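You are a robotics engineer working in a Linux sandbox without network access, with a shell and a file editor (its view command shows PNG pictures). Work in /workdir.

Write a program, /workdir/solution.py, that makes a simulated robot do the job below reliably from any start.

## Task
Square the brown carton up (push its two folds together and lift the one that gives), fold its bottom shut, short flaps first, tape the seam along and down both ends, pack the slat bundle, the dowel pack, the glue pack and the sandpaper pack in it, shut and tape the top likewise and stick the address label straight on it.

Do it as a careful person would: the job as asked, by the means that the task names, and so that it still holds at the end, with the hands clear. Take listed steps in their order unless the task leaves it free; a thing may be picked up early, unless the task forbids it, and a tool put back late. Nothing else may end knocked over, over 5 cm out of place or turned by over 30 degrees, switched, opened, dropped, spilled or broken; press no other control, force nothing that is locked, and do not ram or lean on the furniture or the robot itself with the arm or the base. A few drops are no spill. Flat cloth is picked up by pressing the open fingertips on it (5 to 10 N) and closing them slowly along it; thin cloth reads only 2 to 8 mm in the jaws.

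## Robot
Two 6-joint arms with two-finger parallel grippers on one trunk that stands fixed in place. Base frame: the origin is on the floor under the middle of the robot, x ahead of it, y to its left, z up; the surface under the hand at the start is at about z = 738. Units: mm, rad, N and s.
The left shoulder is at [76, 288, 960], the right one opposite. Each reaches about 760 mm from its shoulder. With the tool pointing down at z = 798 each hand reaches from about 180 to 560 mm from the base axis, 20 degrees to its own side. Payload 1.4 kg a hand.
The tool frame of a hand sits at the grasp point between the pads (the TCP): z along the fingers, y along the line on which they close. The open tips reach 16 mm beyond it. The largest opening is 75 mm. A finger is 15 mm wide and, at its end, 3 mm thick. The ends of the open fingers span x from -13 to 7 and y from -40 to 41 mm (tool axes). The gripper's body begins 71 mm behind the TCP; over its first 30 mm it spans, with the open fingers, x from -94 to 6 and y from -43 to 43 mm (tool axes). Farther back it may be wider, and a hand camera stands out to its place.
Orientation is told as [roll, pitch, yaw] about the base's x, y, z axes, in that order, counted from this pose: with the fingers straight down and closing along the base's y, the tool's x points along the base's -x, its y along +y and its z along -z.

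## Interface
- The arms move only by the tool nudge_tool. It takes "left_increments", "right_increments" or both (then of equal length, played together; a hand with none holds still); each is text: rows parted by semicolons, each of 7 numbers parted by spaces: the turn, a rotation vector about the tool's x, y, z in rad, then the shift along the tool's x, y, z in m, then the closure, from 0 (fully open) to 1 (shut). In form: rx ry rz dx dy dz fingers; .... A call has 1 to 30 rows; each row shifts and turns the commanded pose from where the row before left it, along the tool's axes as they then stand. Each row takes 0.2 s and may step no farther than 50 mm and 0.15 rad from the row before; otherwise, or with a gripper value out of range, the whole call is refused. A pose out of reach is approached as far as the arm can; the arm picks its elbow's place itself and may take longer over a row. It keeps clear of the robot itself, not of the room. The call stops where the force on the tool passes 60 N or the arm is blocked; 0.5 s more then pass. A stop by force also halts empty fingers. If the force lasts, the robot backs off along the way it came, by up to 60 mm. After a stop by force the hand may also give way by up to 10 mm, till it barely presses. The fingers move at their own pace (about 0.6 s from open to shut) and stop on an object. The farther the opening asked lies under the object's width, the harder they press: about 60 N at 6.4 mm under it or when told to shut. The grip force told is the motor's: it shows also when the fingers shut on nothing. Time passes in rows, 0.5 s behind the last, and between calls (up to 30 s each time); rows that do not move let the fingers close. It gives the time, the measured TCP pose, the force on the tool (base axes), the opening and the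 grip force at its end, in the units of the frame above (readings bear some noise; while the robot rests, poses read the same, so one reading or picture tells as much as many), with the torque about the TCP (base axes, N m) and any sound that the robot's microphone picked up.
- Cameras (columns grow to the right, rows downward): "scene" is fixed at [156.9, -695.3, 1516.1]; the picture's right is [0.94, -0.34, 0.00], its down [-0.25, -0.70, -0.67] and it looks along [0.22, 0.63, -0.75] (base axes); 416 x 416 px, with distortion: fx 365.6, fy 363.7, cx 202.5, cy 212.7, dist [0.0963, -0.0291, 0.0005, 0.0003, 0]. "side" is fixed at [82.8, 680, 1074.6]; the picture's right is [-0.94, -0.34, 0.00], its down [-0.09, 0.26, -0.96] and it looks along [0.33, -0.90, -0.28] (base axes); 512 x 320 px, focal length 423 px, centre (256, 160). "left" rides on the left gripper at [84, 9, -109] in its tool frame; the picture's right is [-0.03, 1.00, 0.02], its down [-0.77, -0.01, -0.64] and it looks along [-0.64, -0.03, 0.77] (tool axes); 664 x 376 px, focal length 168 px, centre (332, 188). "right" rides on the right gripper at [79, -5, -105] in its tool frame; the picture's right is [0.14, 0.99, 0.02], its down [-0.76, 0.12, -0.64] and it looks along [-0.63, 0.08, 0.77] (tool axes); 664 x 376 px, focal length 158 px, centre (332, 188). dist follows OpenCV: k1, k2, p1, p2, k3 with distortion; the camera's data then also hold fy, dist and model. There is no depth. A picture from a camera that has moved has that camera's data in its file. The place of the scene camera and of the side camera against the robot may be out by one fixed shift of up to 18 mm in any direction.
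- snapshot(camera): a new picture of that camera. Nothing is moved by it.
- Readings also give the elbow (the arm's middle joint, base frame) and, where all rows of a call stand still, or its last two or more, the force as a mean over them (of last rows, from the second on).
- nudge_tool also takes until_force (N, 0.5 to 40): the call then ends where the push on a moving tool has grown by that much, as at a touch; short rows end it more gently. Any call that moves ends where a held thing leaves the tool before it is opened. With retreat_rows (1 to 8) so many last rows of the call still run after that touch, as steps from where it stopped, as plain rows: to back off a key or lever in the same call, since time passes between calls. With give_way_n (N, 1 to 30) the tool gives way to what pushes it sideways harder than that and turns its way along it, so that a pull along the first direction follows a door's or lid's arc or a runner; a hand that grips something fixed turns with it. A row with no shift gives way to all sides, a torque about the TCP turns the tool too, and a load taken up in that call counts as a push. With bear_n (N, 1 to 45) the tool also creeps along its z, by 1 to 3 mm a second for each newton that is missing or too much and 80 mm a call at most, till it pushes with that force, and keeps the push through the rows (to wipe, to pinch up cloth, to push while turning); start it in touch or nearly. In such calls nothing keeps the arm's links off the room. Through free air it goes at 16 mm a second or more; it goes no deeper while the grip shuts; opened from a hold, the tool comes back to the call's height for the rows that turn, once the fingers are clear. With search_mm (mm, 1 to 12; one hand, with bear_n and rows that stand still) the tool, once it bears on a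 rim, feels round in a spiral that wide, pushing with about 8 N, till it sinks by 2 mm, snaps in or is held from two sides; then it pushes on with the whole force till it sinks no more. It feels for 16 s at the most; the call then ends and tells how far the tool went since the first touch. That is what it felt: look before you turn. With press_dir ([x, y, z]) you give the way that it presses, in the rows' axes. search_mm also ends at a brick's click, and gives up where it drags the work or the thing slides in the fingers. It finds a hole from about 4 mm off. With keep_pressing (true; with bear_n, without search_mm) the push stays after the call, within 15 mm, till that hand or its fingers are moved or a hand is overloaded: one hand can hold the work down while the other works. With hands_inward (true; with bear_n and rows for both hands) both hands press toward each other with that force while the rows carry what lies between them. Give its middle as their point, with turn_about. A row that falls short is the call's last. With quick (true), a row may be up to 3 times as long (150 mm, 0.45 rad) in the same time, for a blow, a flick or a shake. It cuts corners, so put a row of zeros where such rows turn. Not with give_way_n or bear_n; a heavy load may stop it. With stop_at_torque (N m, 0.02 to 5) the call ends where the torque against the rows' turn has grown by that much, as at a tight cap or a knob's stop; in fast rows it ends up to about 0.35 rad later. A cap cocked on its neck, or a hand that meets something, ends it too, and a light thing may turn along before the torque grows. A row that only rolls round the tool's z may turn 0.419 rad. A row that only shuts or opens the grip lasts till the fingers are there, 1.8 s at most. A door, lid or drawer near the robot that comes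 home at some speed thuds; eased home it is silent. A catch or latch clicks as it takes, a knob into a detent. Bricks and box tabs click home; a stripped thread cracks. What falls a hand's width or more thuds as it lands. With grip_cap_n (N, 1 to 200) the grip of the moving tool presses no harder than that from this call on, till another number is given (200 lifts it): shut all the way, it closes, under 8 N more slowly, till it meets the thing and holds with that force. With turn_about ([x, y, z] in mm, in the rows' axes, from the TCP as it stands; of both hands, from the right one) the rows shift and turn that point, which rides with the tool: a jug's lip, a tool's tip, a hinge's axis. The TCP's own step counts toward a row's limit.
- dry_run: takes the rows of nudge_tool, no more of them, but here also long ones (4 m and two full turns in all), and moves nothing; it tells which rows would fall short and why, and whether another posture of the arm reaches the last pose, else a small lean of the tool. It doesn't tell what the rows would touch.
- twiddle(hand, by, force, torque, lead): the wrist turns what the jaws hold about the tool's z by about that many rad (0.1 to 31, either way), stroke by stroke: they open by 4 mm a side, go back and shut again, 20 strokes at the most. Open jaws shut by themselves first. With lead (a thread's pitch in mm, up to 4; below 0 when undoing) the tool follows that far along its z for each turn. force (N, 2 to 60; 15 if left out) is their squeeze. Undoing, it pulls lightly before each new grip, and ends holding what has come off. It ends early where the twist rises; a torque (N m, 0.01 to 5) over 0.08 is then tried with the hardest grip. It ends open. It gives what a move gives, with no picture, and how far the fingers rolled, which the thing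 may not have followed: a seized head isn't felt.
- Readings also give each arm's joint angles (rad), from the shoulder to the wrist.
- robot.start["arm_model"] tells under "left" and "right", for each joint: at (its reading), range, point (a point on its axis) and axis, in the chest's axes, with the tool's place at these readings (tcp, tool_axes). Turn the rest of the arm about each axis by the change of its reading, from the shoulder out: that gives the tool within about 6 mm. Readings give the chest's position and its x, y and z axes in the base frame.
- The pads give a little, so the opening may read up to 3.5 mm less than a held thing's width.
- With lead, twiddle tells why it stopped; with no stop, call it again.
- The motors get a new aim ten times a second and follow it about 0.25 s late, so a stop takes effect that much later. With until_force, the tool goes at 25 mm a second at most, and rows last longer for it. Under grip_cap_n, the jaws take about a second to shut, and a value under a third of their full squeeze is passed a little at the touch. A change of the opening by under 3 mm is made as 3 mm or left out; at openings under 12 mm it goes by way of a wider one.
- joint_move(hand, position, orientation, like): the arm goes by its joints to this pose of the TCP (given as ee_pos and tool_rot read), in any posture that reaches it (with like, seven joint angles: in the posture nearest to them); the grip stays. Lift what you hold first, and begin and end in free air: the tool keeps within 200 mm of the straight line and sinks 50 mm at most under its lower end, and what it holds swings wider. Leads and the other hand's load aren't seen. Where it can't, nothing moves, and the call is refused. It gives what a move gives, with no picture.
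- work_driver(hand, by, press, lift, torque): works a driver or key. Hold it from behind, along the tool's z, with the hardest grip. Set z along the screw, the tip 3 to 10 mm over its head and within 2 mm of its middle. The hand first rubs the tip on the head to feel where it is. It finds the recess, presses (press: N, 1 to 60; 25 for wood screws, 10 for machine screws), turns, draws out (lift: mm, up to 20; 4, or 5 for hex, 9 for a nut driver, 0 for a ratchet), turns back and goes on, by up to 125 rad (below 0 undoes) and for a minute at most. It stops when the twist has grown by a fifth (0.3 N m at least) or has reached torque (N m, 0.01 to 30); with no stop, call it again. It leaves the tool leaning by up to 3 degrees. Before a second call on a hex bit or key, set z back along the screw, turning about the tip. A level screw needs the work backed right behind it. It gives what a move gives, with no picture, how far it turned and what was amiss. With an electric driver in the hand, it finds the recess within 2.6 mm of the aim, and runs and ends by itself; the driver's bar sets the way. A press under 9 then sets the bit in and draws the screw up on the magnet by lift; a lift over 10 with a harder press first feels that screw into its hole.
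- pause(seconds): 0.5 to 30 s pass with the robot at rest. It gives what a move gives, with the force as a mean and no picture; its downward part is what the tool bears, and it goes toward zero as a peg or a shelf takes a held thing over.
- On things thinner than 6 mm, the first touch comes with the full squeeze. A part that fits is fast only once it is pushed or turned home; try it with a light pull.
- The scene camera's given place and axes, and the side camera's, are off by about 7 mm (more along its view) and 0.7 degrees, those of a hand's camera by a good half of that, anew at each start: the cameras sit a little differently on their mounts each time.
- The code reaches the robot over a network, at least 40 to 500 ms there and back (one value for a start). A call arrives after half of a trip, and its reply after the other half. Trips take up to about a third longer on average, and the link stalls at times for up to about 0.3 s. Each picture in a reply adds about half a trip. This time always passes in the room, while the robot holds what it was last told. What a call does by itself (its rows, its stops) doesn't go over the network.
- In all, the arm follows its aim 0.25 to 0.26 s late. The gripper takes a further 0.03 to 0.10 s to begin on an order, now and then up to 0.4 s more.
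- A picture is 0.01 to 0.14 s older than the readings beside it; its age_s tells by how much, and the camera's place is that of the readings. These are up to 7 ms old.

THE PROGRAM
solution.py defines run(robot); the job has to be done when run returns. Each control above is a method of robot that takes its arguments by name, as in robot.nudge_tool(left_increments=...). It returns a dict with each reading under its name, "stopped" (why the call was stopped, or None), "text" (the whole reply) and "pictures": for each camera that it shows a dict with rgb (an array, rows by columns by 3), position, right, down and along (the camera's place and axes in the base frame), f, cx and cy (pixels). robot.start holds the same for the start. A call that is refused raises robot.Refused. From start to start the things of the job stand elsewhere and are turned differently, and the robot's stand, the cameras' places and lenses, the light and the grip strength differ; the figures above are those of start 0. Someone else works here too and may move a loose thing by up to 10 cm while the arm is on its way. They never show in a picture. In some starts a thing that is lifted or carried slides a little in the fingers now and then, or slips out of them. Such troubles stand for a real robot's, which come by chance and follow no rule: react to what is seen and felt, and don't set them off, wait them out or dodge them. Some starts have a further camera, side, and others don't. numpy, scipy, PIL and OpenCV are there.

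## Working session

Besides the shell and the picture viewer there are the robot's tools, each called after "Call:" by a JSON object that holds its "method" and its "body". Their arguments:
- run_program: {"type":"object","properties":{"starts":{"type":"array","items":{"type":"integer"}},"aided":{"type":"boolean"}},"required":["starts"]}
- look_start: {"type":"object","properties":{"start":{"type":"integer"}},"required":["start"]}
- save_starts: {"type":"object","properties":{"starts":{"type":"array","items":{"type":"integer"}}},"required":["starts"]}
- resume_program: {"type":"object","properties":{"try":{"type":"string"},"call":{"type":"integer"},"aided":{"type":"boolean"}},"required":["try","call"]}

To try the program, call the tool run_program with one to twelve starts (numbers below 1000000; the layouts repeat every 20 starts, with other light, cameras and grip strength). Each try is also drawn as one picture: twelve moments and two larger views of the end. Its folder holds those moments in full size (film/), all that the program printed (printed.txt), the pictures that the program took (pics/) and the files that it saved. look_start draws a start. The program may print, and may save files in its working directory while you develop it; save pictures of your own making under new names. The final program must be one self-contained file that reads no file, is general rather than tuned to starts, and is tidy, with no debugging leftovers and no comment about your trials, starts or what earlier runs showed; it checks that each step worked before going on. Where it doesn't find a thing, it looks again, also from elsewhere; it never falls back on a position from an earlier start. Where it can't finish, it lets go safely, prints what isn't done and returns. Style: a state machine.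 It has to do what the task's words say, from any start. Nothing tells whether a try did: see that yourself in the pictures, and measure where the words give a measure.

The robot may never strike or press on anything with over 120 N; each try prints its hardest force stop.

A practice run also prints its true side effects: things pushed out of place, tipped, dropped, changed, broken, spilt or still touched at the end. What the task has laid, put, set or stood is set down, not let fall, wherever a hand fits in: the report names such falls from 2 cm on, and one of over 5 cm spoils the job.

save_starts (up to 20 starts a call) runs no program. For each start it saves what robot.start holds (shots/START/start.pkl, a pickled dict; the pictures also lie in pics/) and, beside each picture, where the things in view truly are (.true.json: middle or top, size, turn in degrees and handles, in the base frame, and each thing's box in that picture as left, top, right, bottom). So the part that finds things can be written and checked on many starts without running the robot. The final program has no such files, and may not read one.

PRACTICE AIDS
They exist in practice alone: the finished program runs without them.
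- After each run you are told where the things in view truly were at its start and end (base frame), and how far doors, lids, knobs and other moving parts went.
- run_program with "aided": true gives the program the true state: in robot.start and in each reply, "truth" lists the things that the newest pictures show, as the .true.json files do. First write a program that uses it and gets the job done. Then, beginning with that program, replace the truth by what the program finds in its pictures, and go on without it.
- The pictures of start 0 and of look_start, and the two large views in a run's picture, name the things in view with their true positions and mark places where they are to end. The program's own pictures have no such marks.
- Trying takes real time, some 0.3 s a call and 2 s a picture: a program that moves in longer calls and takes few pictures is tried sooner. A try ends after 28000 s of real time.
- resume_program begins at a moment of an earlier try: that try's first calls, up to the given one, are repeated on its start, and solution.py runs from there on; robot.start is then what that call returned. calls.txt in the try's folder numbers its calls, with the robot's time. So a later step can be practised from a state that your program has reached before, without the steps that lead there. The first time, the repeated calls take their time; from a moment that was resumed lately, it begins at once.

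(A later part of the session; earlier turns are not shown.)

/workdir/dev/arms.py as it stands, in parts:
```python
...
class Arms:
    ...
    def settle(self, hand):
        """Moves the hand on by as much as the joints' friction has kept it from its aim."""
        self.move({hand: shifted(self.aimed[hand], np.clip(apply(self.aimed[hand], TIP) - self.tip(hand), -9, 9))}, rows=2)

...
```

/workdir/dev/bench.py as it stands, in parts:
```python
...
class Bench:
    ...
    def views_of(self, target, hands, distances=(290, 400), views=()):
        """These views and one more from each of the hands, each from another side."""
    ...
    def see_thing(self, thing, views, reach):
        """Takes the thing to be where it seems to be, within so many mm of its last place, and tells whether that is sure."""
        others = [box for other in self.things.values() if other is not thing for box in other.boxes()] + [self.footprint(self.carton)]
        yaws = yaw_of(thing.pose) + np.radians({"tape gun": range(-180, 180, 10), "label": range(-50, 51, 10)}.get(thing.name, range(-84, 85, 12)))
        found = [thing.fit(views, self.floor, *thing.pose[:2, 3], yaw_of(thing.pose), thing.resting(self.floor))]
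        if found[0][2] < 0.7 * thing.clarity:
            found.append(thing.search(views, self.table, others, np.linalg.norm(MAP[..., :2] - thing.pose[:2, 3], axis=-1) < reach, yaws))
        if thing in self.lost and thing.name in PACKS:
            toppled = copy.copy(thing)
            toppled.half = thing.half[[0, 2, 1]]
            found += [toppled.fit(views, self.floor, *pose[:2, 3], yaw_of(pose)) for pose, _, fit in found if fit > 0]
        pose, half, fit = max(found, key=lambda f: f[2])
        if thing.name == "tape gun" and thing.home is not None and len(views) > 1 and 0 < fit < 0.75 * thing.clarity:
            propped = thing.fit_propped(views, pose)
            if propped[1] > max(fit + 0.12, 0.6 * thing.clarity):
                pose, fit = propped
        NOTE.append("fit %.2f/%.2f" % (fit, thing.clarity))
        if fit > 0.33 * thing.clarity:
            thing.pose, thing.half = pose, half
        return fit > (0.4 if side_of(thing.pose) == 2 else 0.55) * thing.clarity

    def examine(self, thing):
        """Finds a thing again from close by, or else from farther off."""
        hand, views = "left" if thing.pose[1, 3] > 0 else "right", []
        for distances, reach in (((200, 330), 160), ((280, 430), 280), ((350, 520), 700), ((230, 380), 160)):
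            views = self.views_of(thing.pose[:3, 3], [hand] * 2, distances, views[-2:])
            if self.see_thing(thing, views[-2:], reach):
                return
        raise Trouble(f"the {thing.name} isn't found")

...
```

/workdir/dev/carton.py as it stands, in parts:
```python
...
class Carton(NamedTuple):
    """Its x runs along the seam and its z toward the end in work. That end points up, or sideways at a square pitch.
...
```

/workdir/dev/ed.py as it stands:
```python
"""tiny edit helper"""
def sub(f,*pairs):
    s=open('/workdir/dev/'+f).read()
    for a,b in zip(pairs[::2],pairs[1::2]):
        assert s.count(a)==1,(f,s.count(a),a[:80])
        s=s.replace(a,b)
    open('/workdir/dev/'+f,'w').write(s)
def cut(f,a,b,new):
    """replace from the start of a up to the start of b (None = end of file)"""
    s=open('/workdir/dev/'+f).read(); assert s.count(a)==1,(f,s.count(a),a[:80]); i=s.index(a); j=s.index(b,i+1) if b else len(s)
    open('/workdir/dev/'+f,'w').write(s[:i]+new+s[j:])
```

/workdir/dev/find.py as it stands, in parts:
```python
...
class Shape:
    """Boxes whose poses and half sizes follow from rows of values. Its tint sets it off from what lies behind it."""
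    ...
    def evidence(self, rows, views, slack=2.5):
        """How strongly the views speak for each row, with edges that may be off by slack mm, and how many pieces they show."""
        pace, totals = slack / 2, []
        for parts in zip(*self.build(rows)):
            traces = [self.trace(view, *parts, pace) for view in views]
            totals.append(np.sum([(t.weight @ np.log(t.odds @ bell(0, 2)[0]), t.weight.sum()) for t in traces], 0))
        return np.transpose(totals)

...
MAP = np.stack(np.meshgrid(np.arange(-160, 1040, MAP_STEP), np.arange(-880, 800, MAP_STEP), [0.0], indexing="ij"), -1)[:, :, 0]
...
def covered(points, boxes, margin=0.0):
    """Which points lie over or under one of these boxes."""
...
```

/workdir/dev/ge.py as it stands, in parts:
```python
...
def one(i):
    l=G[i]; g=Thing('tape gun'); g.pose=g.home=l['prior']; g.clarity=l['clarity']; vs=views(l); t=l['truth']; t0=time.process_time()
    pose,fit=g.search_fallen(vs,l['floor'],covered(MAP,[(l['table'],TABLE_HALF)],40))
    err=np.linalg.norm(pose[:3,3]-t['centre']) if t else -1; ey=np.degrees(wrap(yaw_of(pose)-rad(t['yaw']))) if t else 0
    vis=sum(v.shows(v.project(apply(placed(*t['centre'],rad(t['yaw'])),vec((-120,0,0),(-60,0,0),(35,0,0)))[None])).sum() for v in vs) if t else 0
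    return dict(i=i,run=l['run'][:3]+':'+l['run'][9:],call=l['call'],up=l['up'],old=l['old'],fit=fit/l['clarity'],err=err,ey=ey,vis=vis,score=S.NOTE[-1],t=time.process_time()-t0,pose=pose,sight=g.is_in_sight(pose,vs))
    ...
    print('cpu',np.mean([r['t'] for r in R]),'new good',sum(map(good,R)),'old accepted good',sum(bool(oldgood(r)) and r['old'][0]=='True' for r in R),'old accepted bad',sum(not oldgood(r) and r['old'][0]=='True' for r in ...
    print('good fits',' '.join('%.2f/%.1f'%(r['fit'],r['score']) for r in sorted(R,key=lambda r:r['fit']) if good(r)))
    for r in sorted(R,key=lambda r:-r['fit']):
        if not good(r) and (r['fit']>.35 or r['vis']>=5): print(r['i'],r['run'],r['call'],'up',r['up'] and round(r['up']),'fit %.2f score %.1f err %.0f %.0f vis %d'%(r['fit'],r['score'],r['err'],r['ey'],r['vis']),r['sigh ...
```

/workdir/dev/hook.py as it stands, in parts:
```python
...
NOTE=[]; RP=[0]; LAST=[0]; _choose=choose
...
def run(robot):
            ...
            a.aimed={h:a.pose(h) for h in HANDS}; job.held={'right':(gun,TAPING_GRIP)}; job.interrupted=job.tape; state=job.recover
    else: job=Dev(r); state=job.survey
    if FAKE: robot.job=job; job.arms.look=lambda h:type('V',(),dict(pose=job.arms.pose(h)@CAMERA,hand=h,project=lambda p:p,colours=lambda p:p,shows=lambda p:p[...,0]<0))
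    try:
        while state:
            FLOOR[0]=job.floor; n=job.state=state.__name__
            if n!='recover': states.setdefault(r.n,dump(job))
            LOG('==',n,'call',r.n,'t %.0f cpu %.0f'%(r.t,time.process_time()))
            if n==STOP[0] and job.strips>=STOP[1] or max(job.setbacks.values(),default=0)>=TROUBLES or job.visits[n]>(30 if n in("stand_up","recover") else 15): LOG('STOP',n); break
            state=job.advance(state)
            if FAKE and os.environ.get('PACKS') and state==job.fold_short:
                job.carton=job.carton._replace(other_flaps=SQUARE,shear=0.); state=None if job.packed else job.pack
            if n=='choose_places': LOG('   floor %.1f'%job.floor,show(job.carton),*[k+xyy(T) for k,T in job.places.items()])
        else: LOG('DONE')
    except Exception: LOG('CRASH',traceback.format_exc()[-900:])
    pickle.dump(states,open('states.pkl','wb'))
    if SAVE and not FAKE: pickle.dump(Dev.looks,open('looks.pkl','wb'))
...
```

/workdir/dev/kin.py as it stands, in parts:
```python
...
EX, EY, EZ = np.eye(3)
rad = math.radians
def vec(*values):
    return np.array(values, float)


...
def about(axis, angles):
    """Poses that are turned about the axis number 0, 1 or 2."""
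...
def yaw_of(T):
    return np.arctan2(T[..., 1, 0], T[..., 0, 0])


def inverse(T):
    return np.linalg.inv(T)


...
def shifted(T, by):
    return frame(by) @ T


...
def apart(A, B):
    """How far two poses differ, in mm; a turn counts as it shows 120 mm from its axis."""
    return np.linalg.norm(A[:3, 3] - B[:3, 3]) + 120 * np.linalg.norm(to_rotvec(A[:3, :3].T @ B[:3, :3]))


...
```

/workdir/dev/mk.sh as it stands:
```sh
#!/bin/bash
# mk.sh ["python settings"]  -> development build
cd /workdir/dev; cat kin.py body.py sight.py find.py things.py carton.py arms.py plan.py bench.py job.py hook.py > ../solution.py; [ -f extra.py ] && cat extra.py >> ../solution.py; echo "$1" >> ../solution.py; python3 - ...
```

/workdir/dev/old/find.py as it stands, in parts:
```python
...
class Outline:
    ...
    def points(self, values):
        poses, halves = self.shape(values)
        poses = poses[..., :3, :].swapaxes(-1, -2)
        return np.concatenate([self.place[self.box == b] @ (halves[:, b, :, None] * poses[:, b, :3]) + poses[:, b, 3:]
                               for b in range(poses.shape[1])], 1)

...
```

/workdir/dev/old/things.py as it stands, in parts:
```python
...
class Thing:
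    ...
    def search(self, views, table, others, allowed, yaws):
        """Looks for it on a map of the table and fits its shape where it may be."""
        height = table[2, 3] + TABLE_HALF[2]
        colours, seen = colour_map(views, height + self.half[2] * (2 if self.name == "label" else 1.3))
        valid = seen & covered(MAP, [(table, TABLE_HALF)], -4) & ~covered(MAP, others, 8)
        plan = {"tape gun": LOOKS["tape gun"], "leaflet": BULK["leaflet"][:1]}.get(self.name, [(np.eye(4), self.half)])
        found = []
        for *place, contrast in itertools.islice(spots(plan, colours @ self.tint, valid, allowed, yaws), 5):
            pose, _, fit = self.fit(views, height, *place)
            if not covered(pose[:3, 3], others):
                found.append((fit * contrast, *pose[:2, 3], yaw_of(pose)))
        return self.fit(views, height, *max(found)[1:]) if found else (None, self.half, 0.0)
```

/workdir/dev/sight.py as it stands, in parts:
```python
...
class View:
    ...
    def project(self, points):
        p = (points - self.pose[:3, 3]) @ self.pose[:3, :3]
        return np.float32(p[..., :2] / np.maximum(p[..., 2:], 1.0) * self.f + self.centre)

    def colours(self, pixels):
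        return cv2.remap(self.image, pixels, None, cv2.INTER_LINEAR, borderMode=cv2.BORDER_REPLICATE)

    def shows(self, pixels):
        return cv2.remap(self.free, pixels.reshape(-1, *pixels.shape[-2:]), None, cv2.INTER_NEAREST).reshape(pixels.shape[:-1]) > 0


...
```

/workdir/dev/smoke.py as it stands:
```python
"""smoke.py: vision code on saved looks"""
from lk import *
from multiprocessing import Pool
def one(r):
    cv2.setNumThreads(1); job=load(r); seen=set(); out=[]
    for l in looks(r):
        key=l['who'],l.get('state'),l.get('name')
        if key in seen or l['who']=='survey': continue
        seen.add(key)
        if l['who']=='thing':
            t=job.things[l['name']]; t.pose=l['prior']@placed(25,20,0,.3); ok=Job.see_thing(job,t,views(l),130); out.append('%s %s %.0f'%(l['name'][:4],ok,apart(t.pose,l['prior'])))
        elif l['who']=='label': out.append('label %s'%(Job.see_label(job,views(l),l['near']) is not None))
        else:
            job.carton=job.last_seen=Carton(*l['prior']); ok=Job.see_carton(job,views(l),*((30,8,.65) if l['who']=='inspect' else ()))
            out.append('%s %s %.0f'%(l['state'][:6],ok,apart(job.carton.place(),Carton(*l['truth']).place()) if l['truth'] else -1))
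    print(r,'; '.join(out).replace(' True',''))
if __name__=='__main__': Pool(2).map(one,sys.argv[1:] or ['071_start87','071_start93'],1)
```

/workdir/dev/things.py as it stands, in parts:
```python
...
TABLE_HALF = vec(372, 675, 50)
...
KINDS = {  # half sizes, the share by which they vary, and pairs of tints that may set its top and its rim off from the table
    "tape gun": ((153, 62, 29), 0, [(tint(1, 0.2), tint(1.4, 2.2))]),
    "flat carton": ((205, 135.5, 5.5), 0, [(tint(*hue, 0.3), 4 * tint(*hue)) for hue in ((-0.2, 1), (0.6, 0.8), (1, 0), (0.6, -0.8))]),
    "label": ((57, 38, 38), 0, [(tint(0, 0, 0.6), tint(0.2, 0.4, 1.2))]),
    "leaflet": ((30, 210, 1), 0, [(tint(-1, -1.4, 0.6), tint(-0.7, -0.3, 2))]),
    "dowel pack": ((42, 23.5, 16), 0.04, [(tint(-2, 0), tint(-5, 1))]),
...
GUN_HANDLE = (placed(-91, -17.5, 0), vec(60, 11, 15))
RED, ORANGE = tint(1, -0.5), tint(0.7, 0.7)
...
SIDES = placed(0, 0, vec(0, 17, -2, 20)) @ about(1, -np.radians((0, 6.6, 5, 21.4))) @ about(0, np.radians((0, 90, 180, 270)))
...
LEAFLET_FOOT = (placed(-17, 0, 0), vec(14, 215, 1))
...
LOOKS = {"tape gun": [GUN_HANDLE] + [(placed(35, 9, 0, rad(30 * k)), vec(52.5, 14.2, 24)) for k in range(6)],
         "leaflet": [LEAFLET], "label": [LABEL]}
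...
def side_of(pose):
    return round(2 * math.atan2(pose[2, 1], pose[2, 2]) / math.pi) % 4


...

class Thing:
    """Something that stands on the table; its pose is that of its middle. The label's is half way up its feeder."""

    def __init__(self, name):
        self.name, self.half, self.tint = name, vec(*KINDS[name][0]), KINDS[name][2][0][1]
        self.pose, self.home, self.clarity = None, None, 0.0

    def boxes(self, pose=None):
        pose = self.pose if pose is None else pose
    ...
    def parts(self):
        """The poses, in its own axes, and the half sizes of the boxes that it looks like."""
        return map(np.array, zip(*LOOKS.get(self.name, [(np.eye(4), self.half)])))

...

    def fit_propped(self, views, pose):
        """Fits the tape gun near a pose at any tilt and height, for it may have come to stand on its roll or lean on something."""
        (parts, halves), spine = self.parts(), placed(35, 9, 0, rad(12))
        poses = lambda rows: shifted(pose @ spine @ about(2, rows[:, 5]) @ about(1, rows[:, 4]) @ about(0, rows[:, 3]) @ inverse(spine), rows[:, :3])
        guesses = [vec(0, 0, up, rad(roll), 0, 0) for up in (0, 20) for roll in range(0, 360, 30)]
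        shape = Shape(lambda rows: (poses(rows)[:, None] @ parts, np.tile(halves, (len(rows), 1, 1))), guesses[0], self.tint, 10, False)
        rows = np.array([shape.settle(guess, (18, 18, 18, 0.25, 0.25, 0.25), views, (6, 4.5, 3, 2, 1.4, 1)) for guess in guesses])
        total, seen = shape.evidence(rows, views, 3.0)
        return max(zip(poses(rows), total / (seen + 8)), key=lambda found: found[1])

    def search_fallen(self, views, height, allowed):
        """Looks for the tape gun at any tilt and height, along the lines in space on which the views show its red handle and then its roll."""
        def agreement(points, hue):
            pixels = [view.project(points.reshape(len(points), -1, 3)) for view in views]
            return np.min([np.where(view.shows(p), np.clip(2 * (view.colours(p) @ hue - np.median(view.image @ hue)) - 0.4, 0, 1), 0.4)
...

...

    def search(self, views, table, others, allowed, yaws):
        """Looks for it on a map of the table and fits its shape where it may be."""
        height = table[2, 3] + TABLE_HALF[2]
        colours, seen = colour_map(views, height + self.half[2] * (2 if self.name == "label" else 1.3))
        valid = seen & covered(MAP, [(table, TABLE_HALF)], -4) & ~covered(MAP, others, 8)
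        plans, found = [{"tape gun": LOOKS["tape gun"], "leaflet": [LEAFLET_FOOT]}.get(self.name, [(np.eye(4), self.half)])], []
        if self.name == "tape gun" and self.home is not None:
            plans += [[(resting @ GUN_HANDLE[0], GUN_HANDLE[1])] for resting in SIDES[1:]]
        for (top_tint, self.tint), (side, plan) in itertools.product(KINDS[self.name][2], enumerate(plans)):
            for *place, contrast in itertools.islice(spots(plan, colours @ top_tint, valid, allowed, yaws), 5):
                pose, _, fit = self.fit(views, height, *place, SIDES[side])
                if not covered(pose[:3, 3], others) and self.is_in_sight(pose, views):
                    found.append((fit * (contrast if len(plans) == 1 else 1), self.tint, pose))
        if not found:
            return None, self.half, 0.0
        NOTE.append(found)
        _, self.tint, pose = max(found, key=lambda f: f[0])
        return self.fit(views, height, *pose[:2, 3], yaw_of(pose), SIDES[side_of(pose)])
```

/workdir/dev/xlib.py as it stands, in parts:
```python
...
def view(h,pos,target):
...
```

```bash
cd /workdir/dev; python3 - <<'E'
from ed import *
cut('things.py','    def fit_propped(','    def search(self','''    def search_fallen(self, views, table):
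        """Looks for the tape gun at any tilt and height, for it may have come to stand on its roll or lean on something."""
        (parts, halves), found = self.parts(), []
        guesses = [vec(0, 0, 0, rad(roll), 0, 0) for roll in range(0, 360, 20)]
        for handle in itertools.islice(handle_lines(views, table), 3):
            poses = lambda rows: shifted(handle @ about(2, rows[:, 5]) @ about(1, rows[:, 4]) @ about(0, rows[:, 3]) @ inverse(GUN_HANDLE[0]), rows[:, :3])
            shape = Shape(lambda rows: (poses(rows)[:, None] @ parts, np.tile(halves, (len(rows), 1, 1))), guesses[0], self.tint, 10, False)
            rows = np.array([shape.settle(guess, (14, 14, 14, 0.25, 0.15, 0.15), views, (6, 4.5, 3, 2, 1.4, 1)) for guess in guesses])
            total, seen = shape.evidence(rows, views, 3.0)
            found += zip(poses(rows), total / (seen + 8))
        pose, fit = max(found, key=lambda f: f[1])
        resting = self.fit(views, table[2, 3] + TABLE_HALF[2], *pose[:2, 3], yaw_of(pose), SIDES[side_of(pose)])
        return resting if resting[2] > fit - 0.12 else (pose, self.half, fit - 0.08)

''')
sub('things.py','''class Thing:''','''def agreement(views, points, hue):
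    """How far the views agree that these points have a hue, from 0 to 1."""
    pixels = [view.project(points.reshape(len(points), -1, 3)) for view in views]
    shown = [view.shows(p) for view, p in zip(views, pixels)]
    shares = [np.clip(2 * (view.colours(p) @ hue - np.median(view.image @ hue)) - 0.4, 0, 1) for view, p in zip(views, pixels)]
    return (np.where(shown, shares, 0.4).min(0) * np.any(shown, 0)).reshape(points.shape[:-1])


def handle_lines(views, table):
    """Poses along whose x the views show the gun's red handle and then its roll; the best first."""
    places = MAP[::3, ::3, None] + (table[2, 3] + TABLE_HALF[2] + np.arange(15, 140, 12))[:, None] * EZ
    redness = (agreement(views, places, RED) * covered(places, [(table, TABLE_HALF)], 60)).ravel()
    places = places.reshape(-1, 3)[np.argsort(0.1 * np.random.default_rng(0).random(len(redness)) - redness)[:500]]
    turns = (about(2, np.radians(range(0, 360, 10)))[:, None] @ about(1, np.radians(range(-40, 41, 10)))).reshape(-1, 4, 4)
    along = lambda hue, *distances: agreement(views, places[:, None, None] + turns[:, None, :3, 0] * vec(*distances)[:, None], hue)
    scores = along(RED, -80, -50, -25, 0, 25, 50) @ (-1, 1, 1, 1, 1, 1) + along(ORANGE, 90, 125, 160).sum(-1)
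    while True:
        place, way = np.unravel_index(scores.argmax(), scores.shape)
        yield shifted(turns[way], places[place])
        scores[np.outer(np.linalg.norm(places - places[place], axis=1) < 60, turns[:, :3, 0] @ turns[way, :3, 0] > 0.9)] = -1


class Thing:''',
'''        plans, found = [{"tape gun": LOOKS["tape gun"], "leaflet": [LEAFLET_FOOT]}.get(self.name, [(np.eye(4), self.half)])], []
        if self.name == "tape gun" and self.home is not None:
            plans += [[(resting @ GUN_HANDLE[0], GUN_HANDLE[1])] for resting in SIDES[1:]]
        for (top_tint, self.tint), (side, plan) in itertools.product(KINDS[self.name][2], enumerate(plans)):
''','''        plan, found = {"tape gun": LOOKS["tape gun"], "leaflet": [LEAFLET_FOOT]}.get(self.name, [(np.eye(4), self.half)]), []
        for top_tint, self.tint in KINDS[self.name][2]:
''','''self.fit(views, height, *place, SIDES[side])''','''self.fit(views, height, *place)''',
'''fit * (contrast if len(plans) == 1 else 1)''','fit * contrast',
'''        return self.fit(views, height, *pose[:2, 3], yaw_of(pose), SIDES[side_of(pose)])''','''        return self.fit(views, height, *pose[:2, 3], yaw_of(pose))''')
sub('bench.py','''        pose, half, fit = max(found, key=lambda f: f[2])
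        if thing.name == "tape gun" and thing.home is not None and len(views) > 1 and 0 < fit < 0.75 * thing.clarity:
            propped = thing.fit_propped(views, pose)
            if propped[1] > max(fit + 0.12, 0.6 * thing.clarity):
                pose, fit = propped
''','''        if thing.name == "tape gun" and len(views) > 1 and max(fit for _, _, fit in found) < 0.75 * thing.clarity:
            found.append(thing.search_fallen(views, self.table))
        pose, half, fit = max(found, key=lambda f: f[2])
''','''        """Finds a thing again from close by, or else from farther off."""
        hand, views = "left" if thing.pose[1, 3] > 0 else "right", []
        for distances, reach in (((200, 330), 160), ((280, 430), 280), ((350, 520), 700), ((230, 380), 160)):
            views = self.views_of(thing.pose[:3, 3], [hand] * 2, distances, views[-2:])
            if self.see_thing(thing, views[-2:], reach):
                return
''','''        """Finds a thing again from close by, or else from farther off. If it seems to be elsewhere, the next look has to bear that out."""
        views = []
        for *distances, reach in ((200, 330, 160), (260, 400, 280), (230, 380, 160), (350, 520, 700), (230, 380, 160), (260, 400, 280)):
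            before = thing.pose
            views = self.views_of(before[:3, 3], ["left" if before[1, 3] > 0 else "right"] * 2, distances, views[-2:])
            if self.see_thing(thing, views[-2:], reach) and apart(before, thing.pose) < 60:
                return
''')
E
grep -n -A3 "^def apart" kin.py; ./mk.sh; python3 - <<'E'
s=open('/workdir/dev/ge.py').read()
s=s.replace("    pose,fit=g.search_fallen(vs,l['floor'],covered(MAP,[(l['table'],TABLE_HALF)],40))\n","""    b=Bench.__new__(Bench); b.table,b.floor,b.lost,b.carton=l['table'],l['floor'],[],Carton(*l['carton']); b.things={}
    for n,(p,h) in l['things'].items(): b.things[n]=k=Thing(n); k.pose,k.half=p,h
    b.things['tape gun']=g; ok=b.see_thing(g,vs,280); pose=g.pose; fit=float(S.NOTE[-1].split()[1].split('/')[0]); S.NOTE.append(ok+side_of(pose)/10)
""").replace("(r['fit']>.35 or r['vis']>=5)","r['up'] and (r['fit']>.35 or r['vis']>=5)").replace("if good(r)))","if good(r) and r['fit']<.75))")
open('/workdir/dev/ge.py','w').write(s)
E
python3 ge.py
```

```text
111:def apart(A, B):
112-    """How far two poses differ, in mm; a turn counts as it shows 120 mm from its axis."""
113-    return np.linalg.norm(A[:3, 3] - B[:3, 3]) + 120 * np.linalg.norm(to_rotvec(A[:3, :3].T @ B[:3, :3]))
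114-
cpu 2.6228267560708654 new good 101 old accepted good 65 old accepted bad 8
good fits 0.49/0.3 0.55/1.2 0.57/1.3 0.58/1.3 0.58/1.3 0.58/1.0 0.59/1.2 0.60/1.1 0.61/1.2 0.64/1.2 0.68/1.3 0.68/1.3 0.69/1.3 0.70/1.3 0.73/1.1
119 099:224 1124 up 65 fit 0.94 score 1.2 err 262 167 vis 0 True ('True', 0.49, '-105 223 -41')
92 091:195 1146 up 64 fit 0.85 score 1.3 err 15 -4 vis 6 True ('False', 0.45, '-5 5 17')
111 099:224 1072 up 65 fit 0.84 score 1.1 err 28 -3 vis 5 True ('False', -0.03, '171 -210 7')
113 099:224 1081 up 65 fit 0.82 score 1.1 err 32 -2 vis 4 False ('False', -0.11, '171 -210 7')
84 091:195 1097 up 64 fit 0.80 score 1.0 err 16 -5 vis 6 True ('False', 0.44, '-6 5 18')
11 074:118 531 up 27 fit 0.65 score 1.3 err 107 -4 vis 2 True ('True', 0.46, '98 -145 3')
73 091:195 1024 up 64 fit 0.64 score 1.3 err 15 -1 vis 4 True ('True', 0.57, '-4 3 -2')
16 077:118 174 up 48 fit 0.39 score 0.2 err 171 164 vis 5 True ('False', 0.01, '-82 -45 17')
7 073:118 525 up 27 fit 0.31 score 0.0 err 102 -29 vis 5 True ('False', -0.19, '0 102 -29')
70 091:195 1006 up 49 fit 0.28 score 0.0 err 134 -83 vis 6 True ('False', 0.1, '-71 112 7')
62 081:12 144 up 28 fit 0.18 score 0.2 err 90 2 vis 6 True ('False', 0.14, '-89 10 2')
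6 073:118 497 up 27 fit 0.09 score 0.0 err 91 -32 vis 5 True ('False', -0.06, '-15 90 -32')
```

```bash
cd /workdir/dev; python3 - <<'E'
from ed import *
sub('bench.py','''        if thing.name == "tape gun" and len(views) > 1 and max(fit for _, _, fit in found) < 0.75 * thing.clarity:
''','''        if thing.name == "tape gun" and apart(views[0].pose, views[-1].pose) > 60 and max(f[2] for f in found) < 0.75 * thing.clarity:
''','(0.4 if side_of(thing.pose) == 2 else 0.55)','(0.48 if side_of(thing.pose) else 0.55)')
sub('hook.py','job.visits[n]>(30 if n in("stand_up","recover") else 15)','job.visits[n]>(45 if n in("stand_up","recover","ready_gun","pack") else 15)')
E
./mk.sh "TROUBLES=30"; python3 smoke.py | tail -3; (./fk.sh > /tmp/fk.out 2>&1; M=25 python3 g4.py "range(20)" "range(1)" > /tmp/g4.out 2>&1; touch /tmp/fk.done) & sleep 540; cat /tmp/fk.out | cut -c1-150
```

```text
071_start93 slat 93; recove 3; sand 4; glue 85; dowe 2; lay_ou 2; lay_ou 2; square 3; square 3; stand_ 6; stand_ False 200
   label (12 -6 y-5) q0.70 None
071_start87 slat 3; sand 4; glue 5; dowe 5; lay_ou 7; lay_ou 5; square 1; square 3; stand_ 2; stand_ 4; fold_s 3; fold_s 3; fold_l 3; fold_l 1; tape 3; tape 6; check_ 4; turn_r 2; turn_r 3; tip_ov 2; tip_ov 2; pack 3; pack 2; labe 3; lay_la 2; label; check_ 2
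7 == withdraw call 713 t 0 cpu 45 lim 3 DONE
crease a flap 160/14; push it along 228/13; fold the flaps 180/10; pin the label 20/25; pack the slat bundle 99/32; tape the seam 80/17; take the labe
```

```bash
cd /workdir/dev; for i in $(seq 50); do [ -f /tmp/fk.done ] && break; sleep 10; done; rm -f /tmp/fk.done; tail -4 /tmp/g4.out | cut -c1-300; ls extra.py 2>/dev/null; tail -1 ../solution.py
```

```text
Counter({2: 8, 1: 5, 0: 4, 3: 3})
TROUBLES=30
```

Call:
{"method": "run_program", "body": {"starts": [240,241,242,243,244,245,246,247,251,254,256,258], "aided": true}}

```text
start 240: the program ran to its end; ended at 2260 s after 994 calls; force stops 0; side effects: none; picture: runs/102_start240/film.png
truly, at the start (base frame, mm): brown carton middle [326.0, -129.0, 740.0], turned -94.0 degrees; slat bundle middle [342.0, 55.0, 750.0], turned -11.0 degrees; brown carton inside top [281.0, -125.0, 827.0], turned -94.0 degrees; dowel pack middle [316.0, 240.0, 754.0], turned -93.0 degrees; glue pack middle [571.0, -87.0, 755.0], turned 47.0 degrees; sandpaper pack middle [569.0, 123.0, 750.0], turned 93.0 degrees; address label middle [509.0, -488.0, 814.0], turned -94.0 degrees; brown carton left wall middle [328.0, -94.0, 747.0], turned to 2.0 degrees (shut 90.0, open 0.0); brown carton front bottom flap middle [232.0, -122.0, 740.0], turned to 0.0 degrees (shut 90.0, open 0.0); brown carton left bottom flap middle [239.0, -87.0, 747.0], turned to 0.0 degrees (shut 90.0, open 0.0); brown carton back wall middle [313.0, -298.0, 750.0], turned to 178.0 degrees (shut 90.0, open 0.0); brown carton back bottom flap middle [219.0, -291.0, 750.0], turned to 0.0 degrees (shut 90.0, open 0.0); brown carton left top flap middle [418.0, -100.0, 747.0],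 turned to 0.0 degrees (shut 90.0, open 0.0); brown carton front top flap middle [419.0, -136.0, 740.0], turned to 0.0 degrees (shut 90.0, open 0.0); brown carton right wall middle [310.0, -333.0, 743.0], turned to 2.0 degrees (shut 90.0, open 0.0); brown carton back top flap middle [407.0, -305.0, 750.0], turned to 0.0 degrees (shut 90.0, open 0.0)
truly, at the end (base frame, mm): brown carton middle [464.0, 19.0, 791.0], turned -68.0 degrees; slat bundle middle [412.0, 2.0, 757.0], turned 113.0 degrees; brown carton inside top [383.0, -14.0, 746.0], turned -68.0 degrees; dowel pack middle [342.0, -8.0, 784.0], turned 110.0 degrees; glue pack middle [414.0, -1.0, 786.0], turned 113.0 degrees; sandpaper pack middle [341.0, -8.0, 757.0], turned -70.0 degrees; address label middle [343.0, -25.0, 844.0], turned 22.0 degrees; red tape gun middle [290.0, -570.0, 767.0], turned -33.0 degrees; label feeder middle [535.0, -490.0, 776.0], turned -94.0 degrees; brown carton right top flap middle [413.0, -87.0, 838.0], turned to 89.7 degrees (shut 90.0, open 0.0); brown carton right wall middle [429.0, -127.0, 791.0], turned to 89.8 degrees (shut 90.0, open 0.0); brown carton left wall middle [337.0, 99.0, 791.0], turned to 89.8 degrees (shut 90.0, open 0.0); brown carton left top flap middle [353.0, 59.0, 838.0], turned to 89.7 degrees (shut 90.0, open 0.0)
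truly, parts that move: brown carton left wall turns from 90 (shut) to 0 (open) degrees: 2 at the start, 2 to 135 on the way, 89.8 at the end; brown carton front bottom flap turns from 90 (shut) to 0 (open) degrees: 0 at the start, 0 to 90.4 on the way, 90 at the end; brown carton left bottom flap turns from 90 (shut) to 0 (open) degrees: 0 at the start, -0.3 to 158.8 on the way, 89.7 at the end; brown carton back wall turns from 90 (shut) to 0 (open) degrees: 178 at the start, 45 to 178 on the way, 90.2 at the end; brown carton back bottom flap turns from 90 (shut) to 0 (open) degrees: 0 at the start, -22.7 to 90.3 on the way, 90 at the end; brown carton left top flap turns from 90 (shut) to 0 (open) degrees: 0 at the start, -0.7 to 98.6 on the way, 89.7 at the end; brown carton front top flap turns from 90 (shut) to 0 (open) degrees: 0 at the start, -0.5 to 90.3 on the way, 90 at the end; brown carton right wall turns from 90 (shut) to 0 (open) degrees: 2 at the start, 2 to 135 on the way, 89.8 at the end

start 241: the program ran to its end; ended at 2192 s after 1062 calls; force stops 0; side effects: none; picture: runs/102_start241/film.png
truly, at the start (base frame, mm): brown carton middle [365.0, 106.0, 750.0], turned -54.0 degrees; slat bundle middle [406.0, 437.0, 760.0], turned -125.0 degrees; brown carton inside top [329.0, 80.0, 836.0], turned -54.0 degrees; dowel pack middle [254.0, 376.0, 764.0], turned 35.0 degrees; glue pack middle [581.0, 242.0, 765.0], turned -59.0 degrees; sandpaper pack middle [598.0, 100.0, 760.0], turned 136.0 degrees; address label middle [758.0, -226.0, 823.0], turned -83.0 degrees; brown carton left top flap middle [417.0, 188.0, 757.0], turned to 0.0 degrees (shut 90.0, open 0.0); brown carton left wall middle [344.0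, 135.0, 757.0], turned to 2.0 degrees (shut 90.0, open 0.0); brown carton front bottom flap middle [289.0, 51.0, 750.0], turned to 0.0 degrees (shut 90.0, open 0.0); brown carton back bottom flap middle [390.0, -86.0, 760.0], turned to 0.0 degrees (shut 90.0, open 0.0); brown carton left bottom flap middle [272.0, 81.0, 757.0], turned to 0.0 degrees (shut 90.0, open 0.0); brown carton front top flap middle [441.0, 162.0, 750.0], turned to 0.0 degrees (shut 90.0, open 0.0); brown carton right bottom flap middle [413.0, -112.0, 753.0], turned to -0.0 degrees (shut 90.0, open 0.0); brown carton back wall middle [465.0, -31.0, 760.0], turned to 178.0 degrees (shut 90.0, open 0.0); brown carton back top flap middle [541.0, 25.0, 760.0], turned to 0.0 degrees (shut 90.0, open 0.0)
truly, at the end (base frame, mm): brown carton middle [454.0, 43.0, 800.0], turned -64.0 degrees; slat bundle middle [405.0, 25.0, 767.0], turned -64.0 degrees; brown carton inside top [376.0, 4.0, 756.0], turned -64.0 degrees; glue pack middle [395.0, 43.0, 797.0], turned 116.0 degrees; sandpaper pack middle [337.0, 11.0, 767.0], turned -65.0 degrees; address label middle [335.0, -11.0, 854.0], turned 26.0 degrees; red tape gun middle [519.0, -358.0, 777.0], turned -30.0 degrees; brown carton left wall middle [322.0, 113.0, 801.0], turned to 89.7 degrees (shut 90.0, open 0.0); brown carton left top flap middle [342.0, 75.0, 848.0], turned to 89.8 degrees (shut 90.0, open 0.0); brown carton right wall middle [430.0, -105.0, 801.0], turned to 89.7 degrees (shut 90.0, open 0.0); brown carton right top flap middle [411.0, -66.0, 848.0], turned to 89.8 degrees (shut 90.0, open 0.0)
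truly, parts that move: brown carton left top flap turns from 90 (shut) to 0 (open) degrees: 0 at the start, -0.3 to 111.8 on the way, 89.8 at the end; brown carton left wall turns from 90 (shut) to 0 (open) degrees: 2 at the start, 2 to 135 on the way, 89.7 at the end; brown carton front bottom flap turns from 90 (shut) to 0 (open) degrees: 0 at the start, -0.9 to 90.3 on the way, 89.6 at the end; brown carton back bottom flap turns from 90 (shut) to 0 (open) degrees: 0 at the start, -19.2 to 90.3 on the way, 89.6 at the end; brown carton left bottom flap turns from 90 (shut) to 0 (open) degrees: 0 at the start, 0 to 153.6 on the way, 89.7 at the end; brown carton front top flap turns from 90 (shut) to 0 (open) degrees: 0 at the start, -1.9 to 90.3 on the way, 90.1 at the end; brown carton right bottom flap turns from 90 (shut) to 0 (open) degrees: -0 at the start, -0.3 to 150.9 on the way, 89.7 at the end; brown carton back wall turns from 90 (shut) to 0 (open) degrees: 178 at the start, 45 to 178 on the way, 90.3 at the end

start 242: the program ran to its end; ended at 1888 s after 958 calls; force stops 0; side effects: none; picture: runs/102_start242/film.png
truly, at the start (base frame, mm): brown carton middle [310.0, -5.0, 750.0], turned -101.0 degrees; slat bundle middle [300.0, 189.0, 760.0], turned 173.0 degrees; brown carton inside top [267.0, 4.0, 837.0], turned -101.0 degrees; dowel pack middle [563.0, 44.0, 764.0], turned 70.0 degrees; glue pack middle [467.0, 284.0, 765.0], turned -17.0 degrees; sandpaper pack middle [375.0, 353.0, 760.0], turned -146.0 degrees; address label middle [450.0, -384.0, 824.0], turned -101.0 degrees; brown carton back wall middle [278.0, -172.0, 760.0], turned to 178.0 degrees (shut 90.0, open 0.0); brown carton back bottom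 flap middle [185.0, -154.0, 760.0], turned to 0.0 degrees (shut 90.0, open 0.0); brown carton left wall middle [317.0, 29.0, 757.0], turned to 2.0 degrees (shut 90.0, open 0.0); brown carton front bottom flap middle [218.0, 13.0, 750.0], turned to 0.0 degrees (shut 90.0, open 0.0); brown carton left bottom flap middle [229.0, 47.0, 757.0], turned to 0.0 degrees (shut 90.0, open 0.0); brown carton back top flap middle [370.0, -190.0, 760.0], turned to 0.0 degrees (shut 90.0, open 0.0); brown carton front top flap middle [402.0, -23.0, 750.0], turned to 0.0 degrees (shut 90.0, open 0.0); brown carton left top flap middle [405.0, 12.0, 757.0], turned to 0.0 degrees (shut 90.0, open 0.0); red tape gun middle [244.0, -445.0, 777.0], turned 3.0 degrees
truly, at the end (base frame, mm): brown carton middle [461.0, 24.0, 801.0], turned -69.0 degrees; slat bundle middle [415.0, 8.0, 767.0], turned -72.0 degrees; brown carton inside top [380.0, -6.0, 756.0], turned -69.0 degrees; dowel pack middle [343.0, -1.0, 794.0], turned -71.0 degrees; glue pack middle [406.0, 27.0, 796.0], turned -71.0 degrees; sandpaper pack middle [344.0, 3.0, 767.0], turned -70.0 degrees; address label middle [417.0, 14.0, 853.0], turned 22.0 degrees; red tape gun middle [248.0, -452.0, 777.0], turned 6.0 degrees; label feeder middle [475.0, -389.0, 786.0], turned -101.0 degrees; brown carton right wall middle [423.0, -121.0, 801.0], turned to 89.3 degrees (shut 90.0, open 0.0); brown carton right top flap middle [407.0, -81.0, 848.0], turned to 89.8 degrees (shut 90.0, open 0.0); brown carton left wall middle [337.0, 107.0, 801.0], turned to 89.3 degrees (shut 90.0, open 0.0); brown carton left top flap middle [353.0, 66.0, 848.0], turned to 89.8 degrees (shut 90.0, open 0.0)
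truly, parts that move: brown carton back wall turns from 90 (shut) to 0 (open) degrees: 178 at the start, 45 to 178 on the way, 90.7 at the end; brown carton back bottom flap turns from 90 (shut) to 0 (open) degrees: 0 at the start, -17.6 to 90.4 on the way, 90 at the end; brown carton left wall turns from 90 (shut) to 0 (open) degrees: 2 at the start, 2 to 135 on the way, 89.3 at the end; brown carton front bottom flap turns from 90 (shut) to 0 (open) degrees: 0 at the start, -2.4 to 90.4 on the way, 90 at the end; brown carton left bottom flap turns from 90 (shut) to 0 (open) degrees: 0 at the start, 0 to 155.1 on the way, 89.7 at the end; brown carton back top flap turns from 90 (shut) to 0 (open) degrees: 0 at the start, -19.8 to 90.3 on the way, 90.1 at the end; brown carton front top flap turns from 90 (shut) to 0 (open) degrees: 0 at the start, -0.5 to 90.3 on the way, 90.1 at the end; brown carton left top flap turns from 90 (shut) to 0 (open) degrees: 0 at the start, 0 to 99.9 on the way, 89.8 at the end

start 243: the program ran to its end; ended at 2186 s after 1020 calls; force stops 0; side effects: none; picture: runs/102_start243/film.png
truly, at the start (base frame, mm): brown carton middle [406.0, 112.0, 752.0], turned -59.0 degrees; slat bundle middle [263.0, 341.0, 761.0], turned 94.0 degrees; brown carton inside top [368.0, 88.0, 838.0], turned -59.0 degrees; dowel pack middle [347.0, 347.0, 765.0], turned 50.0 degrees; glue pack middle [472.0, 388.0, 766.0], turned 159.0 degrees; sandpaper pack middle [640.0, 223.0, 761.0], turned -51.0 degrees; address label middle [659.0, -269.0, 825.0], turned -102.0 degrees; brown carton front bottom flap middle [326.0, 63.0, 752.0], turned to 0.0 degrees (shut 90.0, open 0.0); brown carton left bottom flap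 middle [311.0, 95.0, 758.0], turned to 0.0 degrees (shut 90.0, open 0.0); brown carton back bottom flap middle [415.0, -82.0, 761.0], turned to 0.0 degrees (shut 90.0, open 0.0); brown carton left top flap middle [465.0, 189.0, 758.0], turned to 0.0 degrees (shut 90.0, open 0.0); brown carton left wall middle [388.0, 142.0, 758.0], turned to 2.0 degrees (shut 90.0, open 0.0); brown carton front top flap middle [487.0, 161.0, 752.0], turned to 0.0 degrees (shut 90.0, open 0.0); brown carton back wall middle [495.0, -33.0, 761.0], turned to 178.0 degrees (shut 90.0, open 0.0); brown carton back top flap middle [575.0, 16.0, 761.0], turned to 0.0 degrees (shut 90.0, open 0.0); red tape gun middle [421.0, -314.0, 779.0], turned -31.0 degrees
truly, at the end (base frame, mm): brown carton middle [443.0, 48.0, 802.0], turned -60.0 degrees; slat bundle middle [396.0, 25.0, 769.0], turned -60.0 degrees; brown carton inside top [368.0, 5.0, 758.0], turned -60.0 degrees; dowel pack middle [333.0, 4.0, 795.0], turned 120.0 degrees; glue pack middle [382.0, 45.0, 797.0], turned 120.0 degrees; sandpaper pack middle [331.0, 11.0, 768.0], turned 120.0 degrees; address label middle [334.0, -13.0, 855.0], turned 30.0 degrees; red tape gun middle [423.0, -313.0, 779.0], turned -38.0 degrees; brown carton left wall middle [307.0, 111.0, 802.0], turned to 89.9 degrees (shut 90.0, open 0.0); brown carton left top flap middle [329.0, 73.0, 849.0], turned to 89.9 degrees (shut 90.0, open 0.0); brown carton right wall middle [428.0, -101.0, 802.0], turned to 89.9 degrees (shut 90.0, open 0.0); brown carton right top flap middle [407.0, -63.0, 849.0], turned to 89.9 degrees (shut 90.0, open 0.0)
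truly, parts that move: brown carton front bottom flap turns from 90 (shut) to 0 (open) degrees: 0 at the start, -2.7 to 90.6 on the way, 90 at the end; brown carton left bottom flap turns from 90 (shut) to 0 (open) degrees: 0 at the start, 0 to 160.9 on the way, 89.7 at the end; brown carton back bottom flap turns from 90 (shut) to 0 (open) degrees: 0 at the start, -18.5 to 90.6 on the way, 90 at the end; brown carton left top flap turns from 90 (shut) to 0 (open) degrees: 0 at the start, 0 to 103.4 on the way, 89.9 at the end; brown carton left wall turns from 90 (shut) to 0 (open) degrees: 2 at the start, 2 to 135 on the way, 89.9 at the end; brown carton front top flap turns from 90 (shut) to 0 (open) degrees: 0 at the start, -1.6 to 90.3 on the way, 90.1 at the end; brown carton back wall turns from 90 (shut) to 0 (open) degrees: 178 at the start, 45 to 178 on the way, 90.1 at the end; brown carton back top flap turns from 90 (shut) to 0 (open) degrees: 0 at the start, -21.2 to 90.3 on the way, 90.1 at the end
clear space: the slat bundle isn't in the hand

start 244: the program ran to its end; ended at 1962 s after 1048 calls; force stops 0; side effects: none; picture: runs/102_start244/film.png
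truly, at the start (base frame, mm): brown carton middle [367.0, -70.0, 739.0], turned -79.0 degrees; slat bundle middle [436.0, 150.0, 749.0], turned -8.0 degrees; brown carton inside top [323.0, -79.0, 826.0], turned -79.0 degrees; dowel pack middle [448.0, 250.0, 754.0], turned 157.0 degrees; glue pack middle [655.0, 96.0, 756.0], turned -94.0 degrees; sandpaper pack middle [361.0, 300.0, 750.0], turned -104.0 degrees; address label middle [582.0, -407.0, 813.0], turned -95.0 degrees; brown carton front bottom flap middle [275.0, -89.0, 739.0], turned to 0.0 degrees (shut 90.0, open 0.0); brown carton left bottom flap middle [272.0, -53.0, 746.0], turned to 0.0 degrees (shut 90.0, open 0.0); brown carton left wall middle [360.0, -36.0, 746.0], turned to 2.0 degrees (shut 90.0, open 0.0); brown carton back bottom flap middle [308.0, -255.0, 749.0], turned to 0.0 degrees (shut 90.0, open 0.0); brown carton back wall middle [400.0, -237.0, 749.0], turned to 178.0 degrees (shut 90.0, open 0.0); brown carton left top flap middle [448.0, -18.0, 746.0], turned to 0.0 degrees (shut 90.0, open 0.0); brown carton front top flap middle [459.0, -52.0, 739.0], turned to 0.0 degrees (shut 90.0, open 0.0); brown carton back top flap middle [492.0, -219.0, 749.0], turned to 0.0 degrees (shut 90.0, open 0.0); brown carton right top flap middle [495.0, -254.0, 742.0], turned to -0.0 degrees (shut 90.0, open 0.0)
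truly, at the end (base frame, mm): brown carton middle [454.0, 31.0, 790.0], turned -69.0 degrees; slat bundle middle [409.0, 9.0, 757.0], turned 111.0 degrees; brown carton inside top [373.0, 0.0, 745.0], turned -69.0 degrees; dowel pack middle [337.0, 7.0, 786.0], turned -69.0 degrees; glue pack middle [400.0, 30.0, 786.0], turned 111.0 degrees; sandpaper pack middle [337.0, 8.0, 757.0], turned -69.0 degrees; address label middle [336.0, -14.0, 843.0], turned 22.0 degrees; red tape gun middle [330.0, -524.0, 767.0], turned 41.0 degrees; label feeder middle [608.0, -410.0, 775.0], turned -95.0 degrees; brown carton right wall middle [417.0, -115.0, 790.0], turned to 89.1 degrees (shut 90.0, open 0.0); brown carton right top flap middle [401.0, -75.0, 837.0], turned to 89.9 degrees (shut 90.0, open 0.0); brown carton left wall middle [329.0, 112.0, 790.0], turned to 89.1 degrees (shut 90.0, open 0.0); brown carton left top flap middle [346.0, 72.0, 837.0], turned to 89.9 degrees (shut 90.0, open 0.0)
truly, parts that move: brown carton front bottom flap turns from 90 (shut) to 0 (open) degrees: 0 at the start, -2.1 to 90.3 on the way, 90 at the end; brown carton left bottom flap turns from 90 (shut) to 0 (open) degrees: 0 at the start, 0 to 154.1 on the way, 89.7 at the end; brown carton left wall turns from 90 (shut) to 0 (open) degrees: 2 at the start, 2 to 135 on the way, 89.1 at the end; brown carton back bottom flap turns from 90 (shut) to 0 (open) degrees: 0 at the start, -23.2 to 90.4 on the way, 90 at the end; brown carton back wall turns from 90 (shut) to 0 (open) degrees: 178 at the start, 45 to 178 on the way, 90.9 at the end; brown carton left top flap turns from 90 (shut) to 0 (open) degrees: 0 at the start, 0 to 99.1 on the way, 89.9 at the end; brown carton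 front top flap turns from 90 (shut) to 0 (open) degrees: 0 at the start, -2.2 to 90.3 on the way, 90.1 at the end; brown carton back top flap turns from 90 (shut) to 0 (open) degrees: 0 at the start, -20.3 to 90.3 on the way, 90.1 at the end
clear space: the move ended early: stopped in row 4 (left hand): the held thing left the tool; the commanded pose is now the measured one
tape: the move ended early: stopped in row 9 (right hand): the held thing left the tool; the commanded pose is now the measured one
pack: the move ended early: stopped in row 5 (left hand): the held thing left the tool; the commanded pose is now the measured one
recover: the glue pack has slipped out

start 245: the program ran to its end; ended at 1982 s after 1019 calls; force stops 0; side effects: none; picture: runs/102_start245/film.png
truly, at the start (base frame, mm): brown carton middle [253.0, 16.0, 743.0], turned -90.0 degrees; slat bundle middle [331.0, 262.0, 752.0], turned -170.0 degrees; brown carton inside top [208.0, 16.0, 829.0], turned -90.0 degrees; dowel pack middle [310.0, 343.0, 756.0], turned -34.0 degrees; glue pack middle [477.0, 31.0, 757.0], turned 16.0 degrees; sandpaper pack middle [522.0, 357.0, 752.0], turned -97.0 degrees; address label middle [512.0, -216.0, 816.0], turned -84.0 degrees; brown carton back wall middle [253.0, -154.0, 752.0], turned to 178.0 degrees (shut 90.0, open 0.0); brown carton back top flap middle [347.0, -154.0, 752.0], turned to 0.0 degrees (shut 90.0, open 0.0); brown carton left wall middle [252.0, 51.0, 749.0], turned to 2.0 degrees (shut 90.0, open 0.0); brown carton front top flap middle [346.0, 16.0, 743.0], turned to 0.0 degrees (shut 90.0, open 0.0); brown carton left top flap middle [342.0, 51.0, 749.0], turned to 0.0 degrees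 (shut 90.0, open 0.0); brown carton back bottom flap middle [160.0, -154.0, 752.0], turned to 0.0 degrees (shut 90.0, open 0.0); brown carton front bottom flap middle [159.0, 15.0, 743.0], turned to 0.0 degrees (shut 90.0, open 0.0); brown carton left bottom flap middle [162.0, 51.0, 749.0], turned to 0.0 degrees (shut 90.0, open 0.0); label feeder middle [538.0, -213.0, 778.0], turned -84.0 degrees
truly, at the end (base frame, mm): brown carton middle [441.0, 61.0, 793.0], turned -69.0 degrees; slat bundle middle [390.0, 49.0, 760.0], turned -70.0 degrees; brown carton inside top [360.0, 30.0, 749.0], turned -69.0 degrees; glue pack middle [385.0, 66.0, 787.0], turned 109.0 degrees; sandpaper pack middle [320.0, 44.0, 758.0], turned -71.0 degrees; address label middle [324.0, 17.0, 846.0], turned 22.0 degrees; red tape gun middle [490.0, -416.0, 770.0], turned 59.0 degrees; brown carton left top flap middle [331.0, 103.0, 840.0], turned to 89.9 degrees (shut 90.0, open 0.0); brown carton left wall middle [316.0, 144.0, 793.0], turned to 90.1 degrees (shut 90.0, open 0.0); label feeder middle [538.0, -213.0, 778.0], turned -84.0 degrees; brown carton right wall middle [404.0, -84.0, 793.0], turned to 90.1 degrees (shut 90.0, open 0.0); brown carton front top flap middle [401.0, 46.0, 844.0], turned to 90.1 degrees (shut 90.0, open 0.0); brown carton right top flap middle [389.0, -43.0, 840.0], turned to 89.9 degrees (shut 90.0, open 0.0); brown carton left bottom flap middle [331.0, 103.0, 746.0], turned to 89.7 degrees (shut 90.0, open 0.0)
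truly, parts that move: brown carton back wall turns from 90 (shut) to 0 (open) degrees: 178 at the start, 45 to 178 on the way, 89.9 at the end; brown carton back top flap turns from 90 (shut) to 0 (open) degrees: 0 at the start, -18.7 to 90.3 on the way, 90.1 at the end; brown carton left wall turns from 90 (shut) to 0 (open) degrees: 2 at the start, 2 to 135 on the way, 90.1 at the end; brown carton front top flap turns from 90 (shut) to 0 (open) degrees: 0 at the start, -1.5 to 90.3 on the way, 90.1 at the end; brown carton left top flap turns from 90 (shut) to 0 (open) degrees: 0 at the start, 0 to 111.3 on the way, 89.9 at the end; brown carton back bottom flap turns from 90 (shut) to 0 (open) degrees: 0 at the start, -22.5 to 90.5 on the way, 90 at the end; brown carton front bottom flap turns from 90 (shut) to 0 (open) degrees: 0 at the start, -2.4 to 90.3 on the way, 90 at the end; brown carton left bottom flap turns from 90 (shut) to 0 (open) degrees: 0 at the start, 0 to 154.3 on the way, 89.7 at the end
fold short: the flap hasn't gone down

start 246: the program ran to its end; ended at 1869 s after 1011 calls; force stops 0; side effects: none; picture: runs/102_start246/film.png
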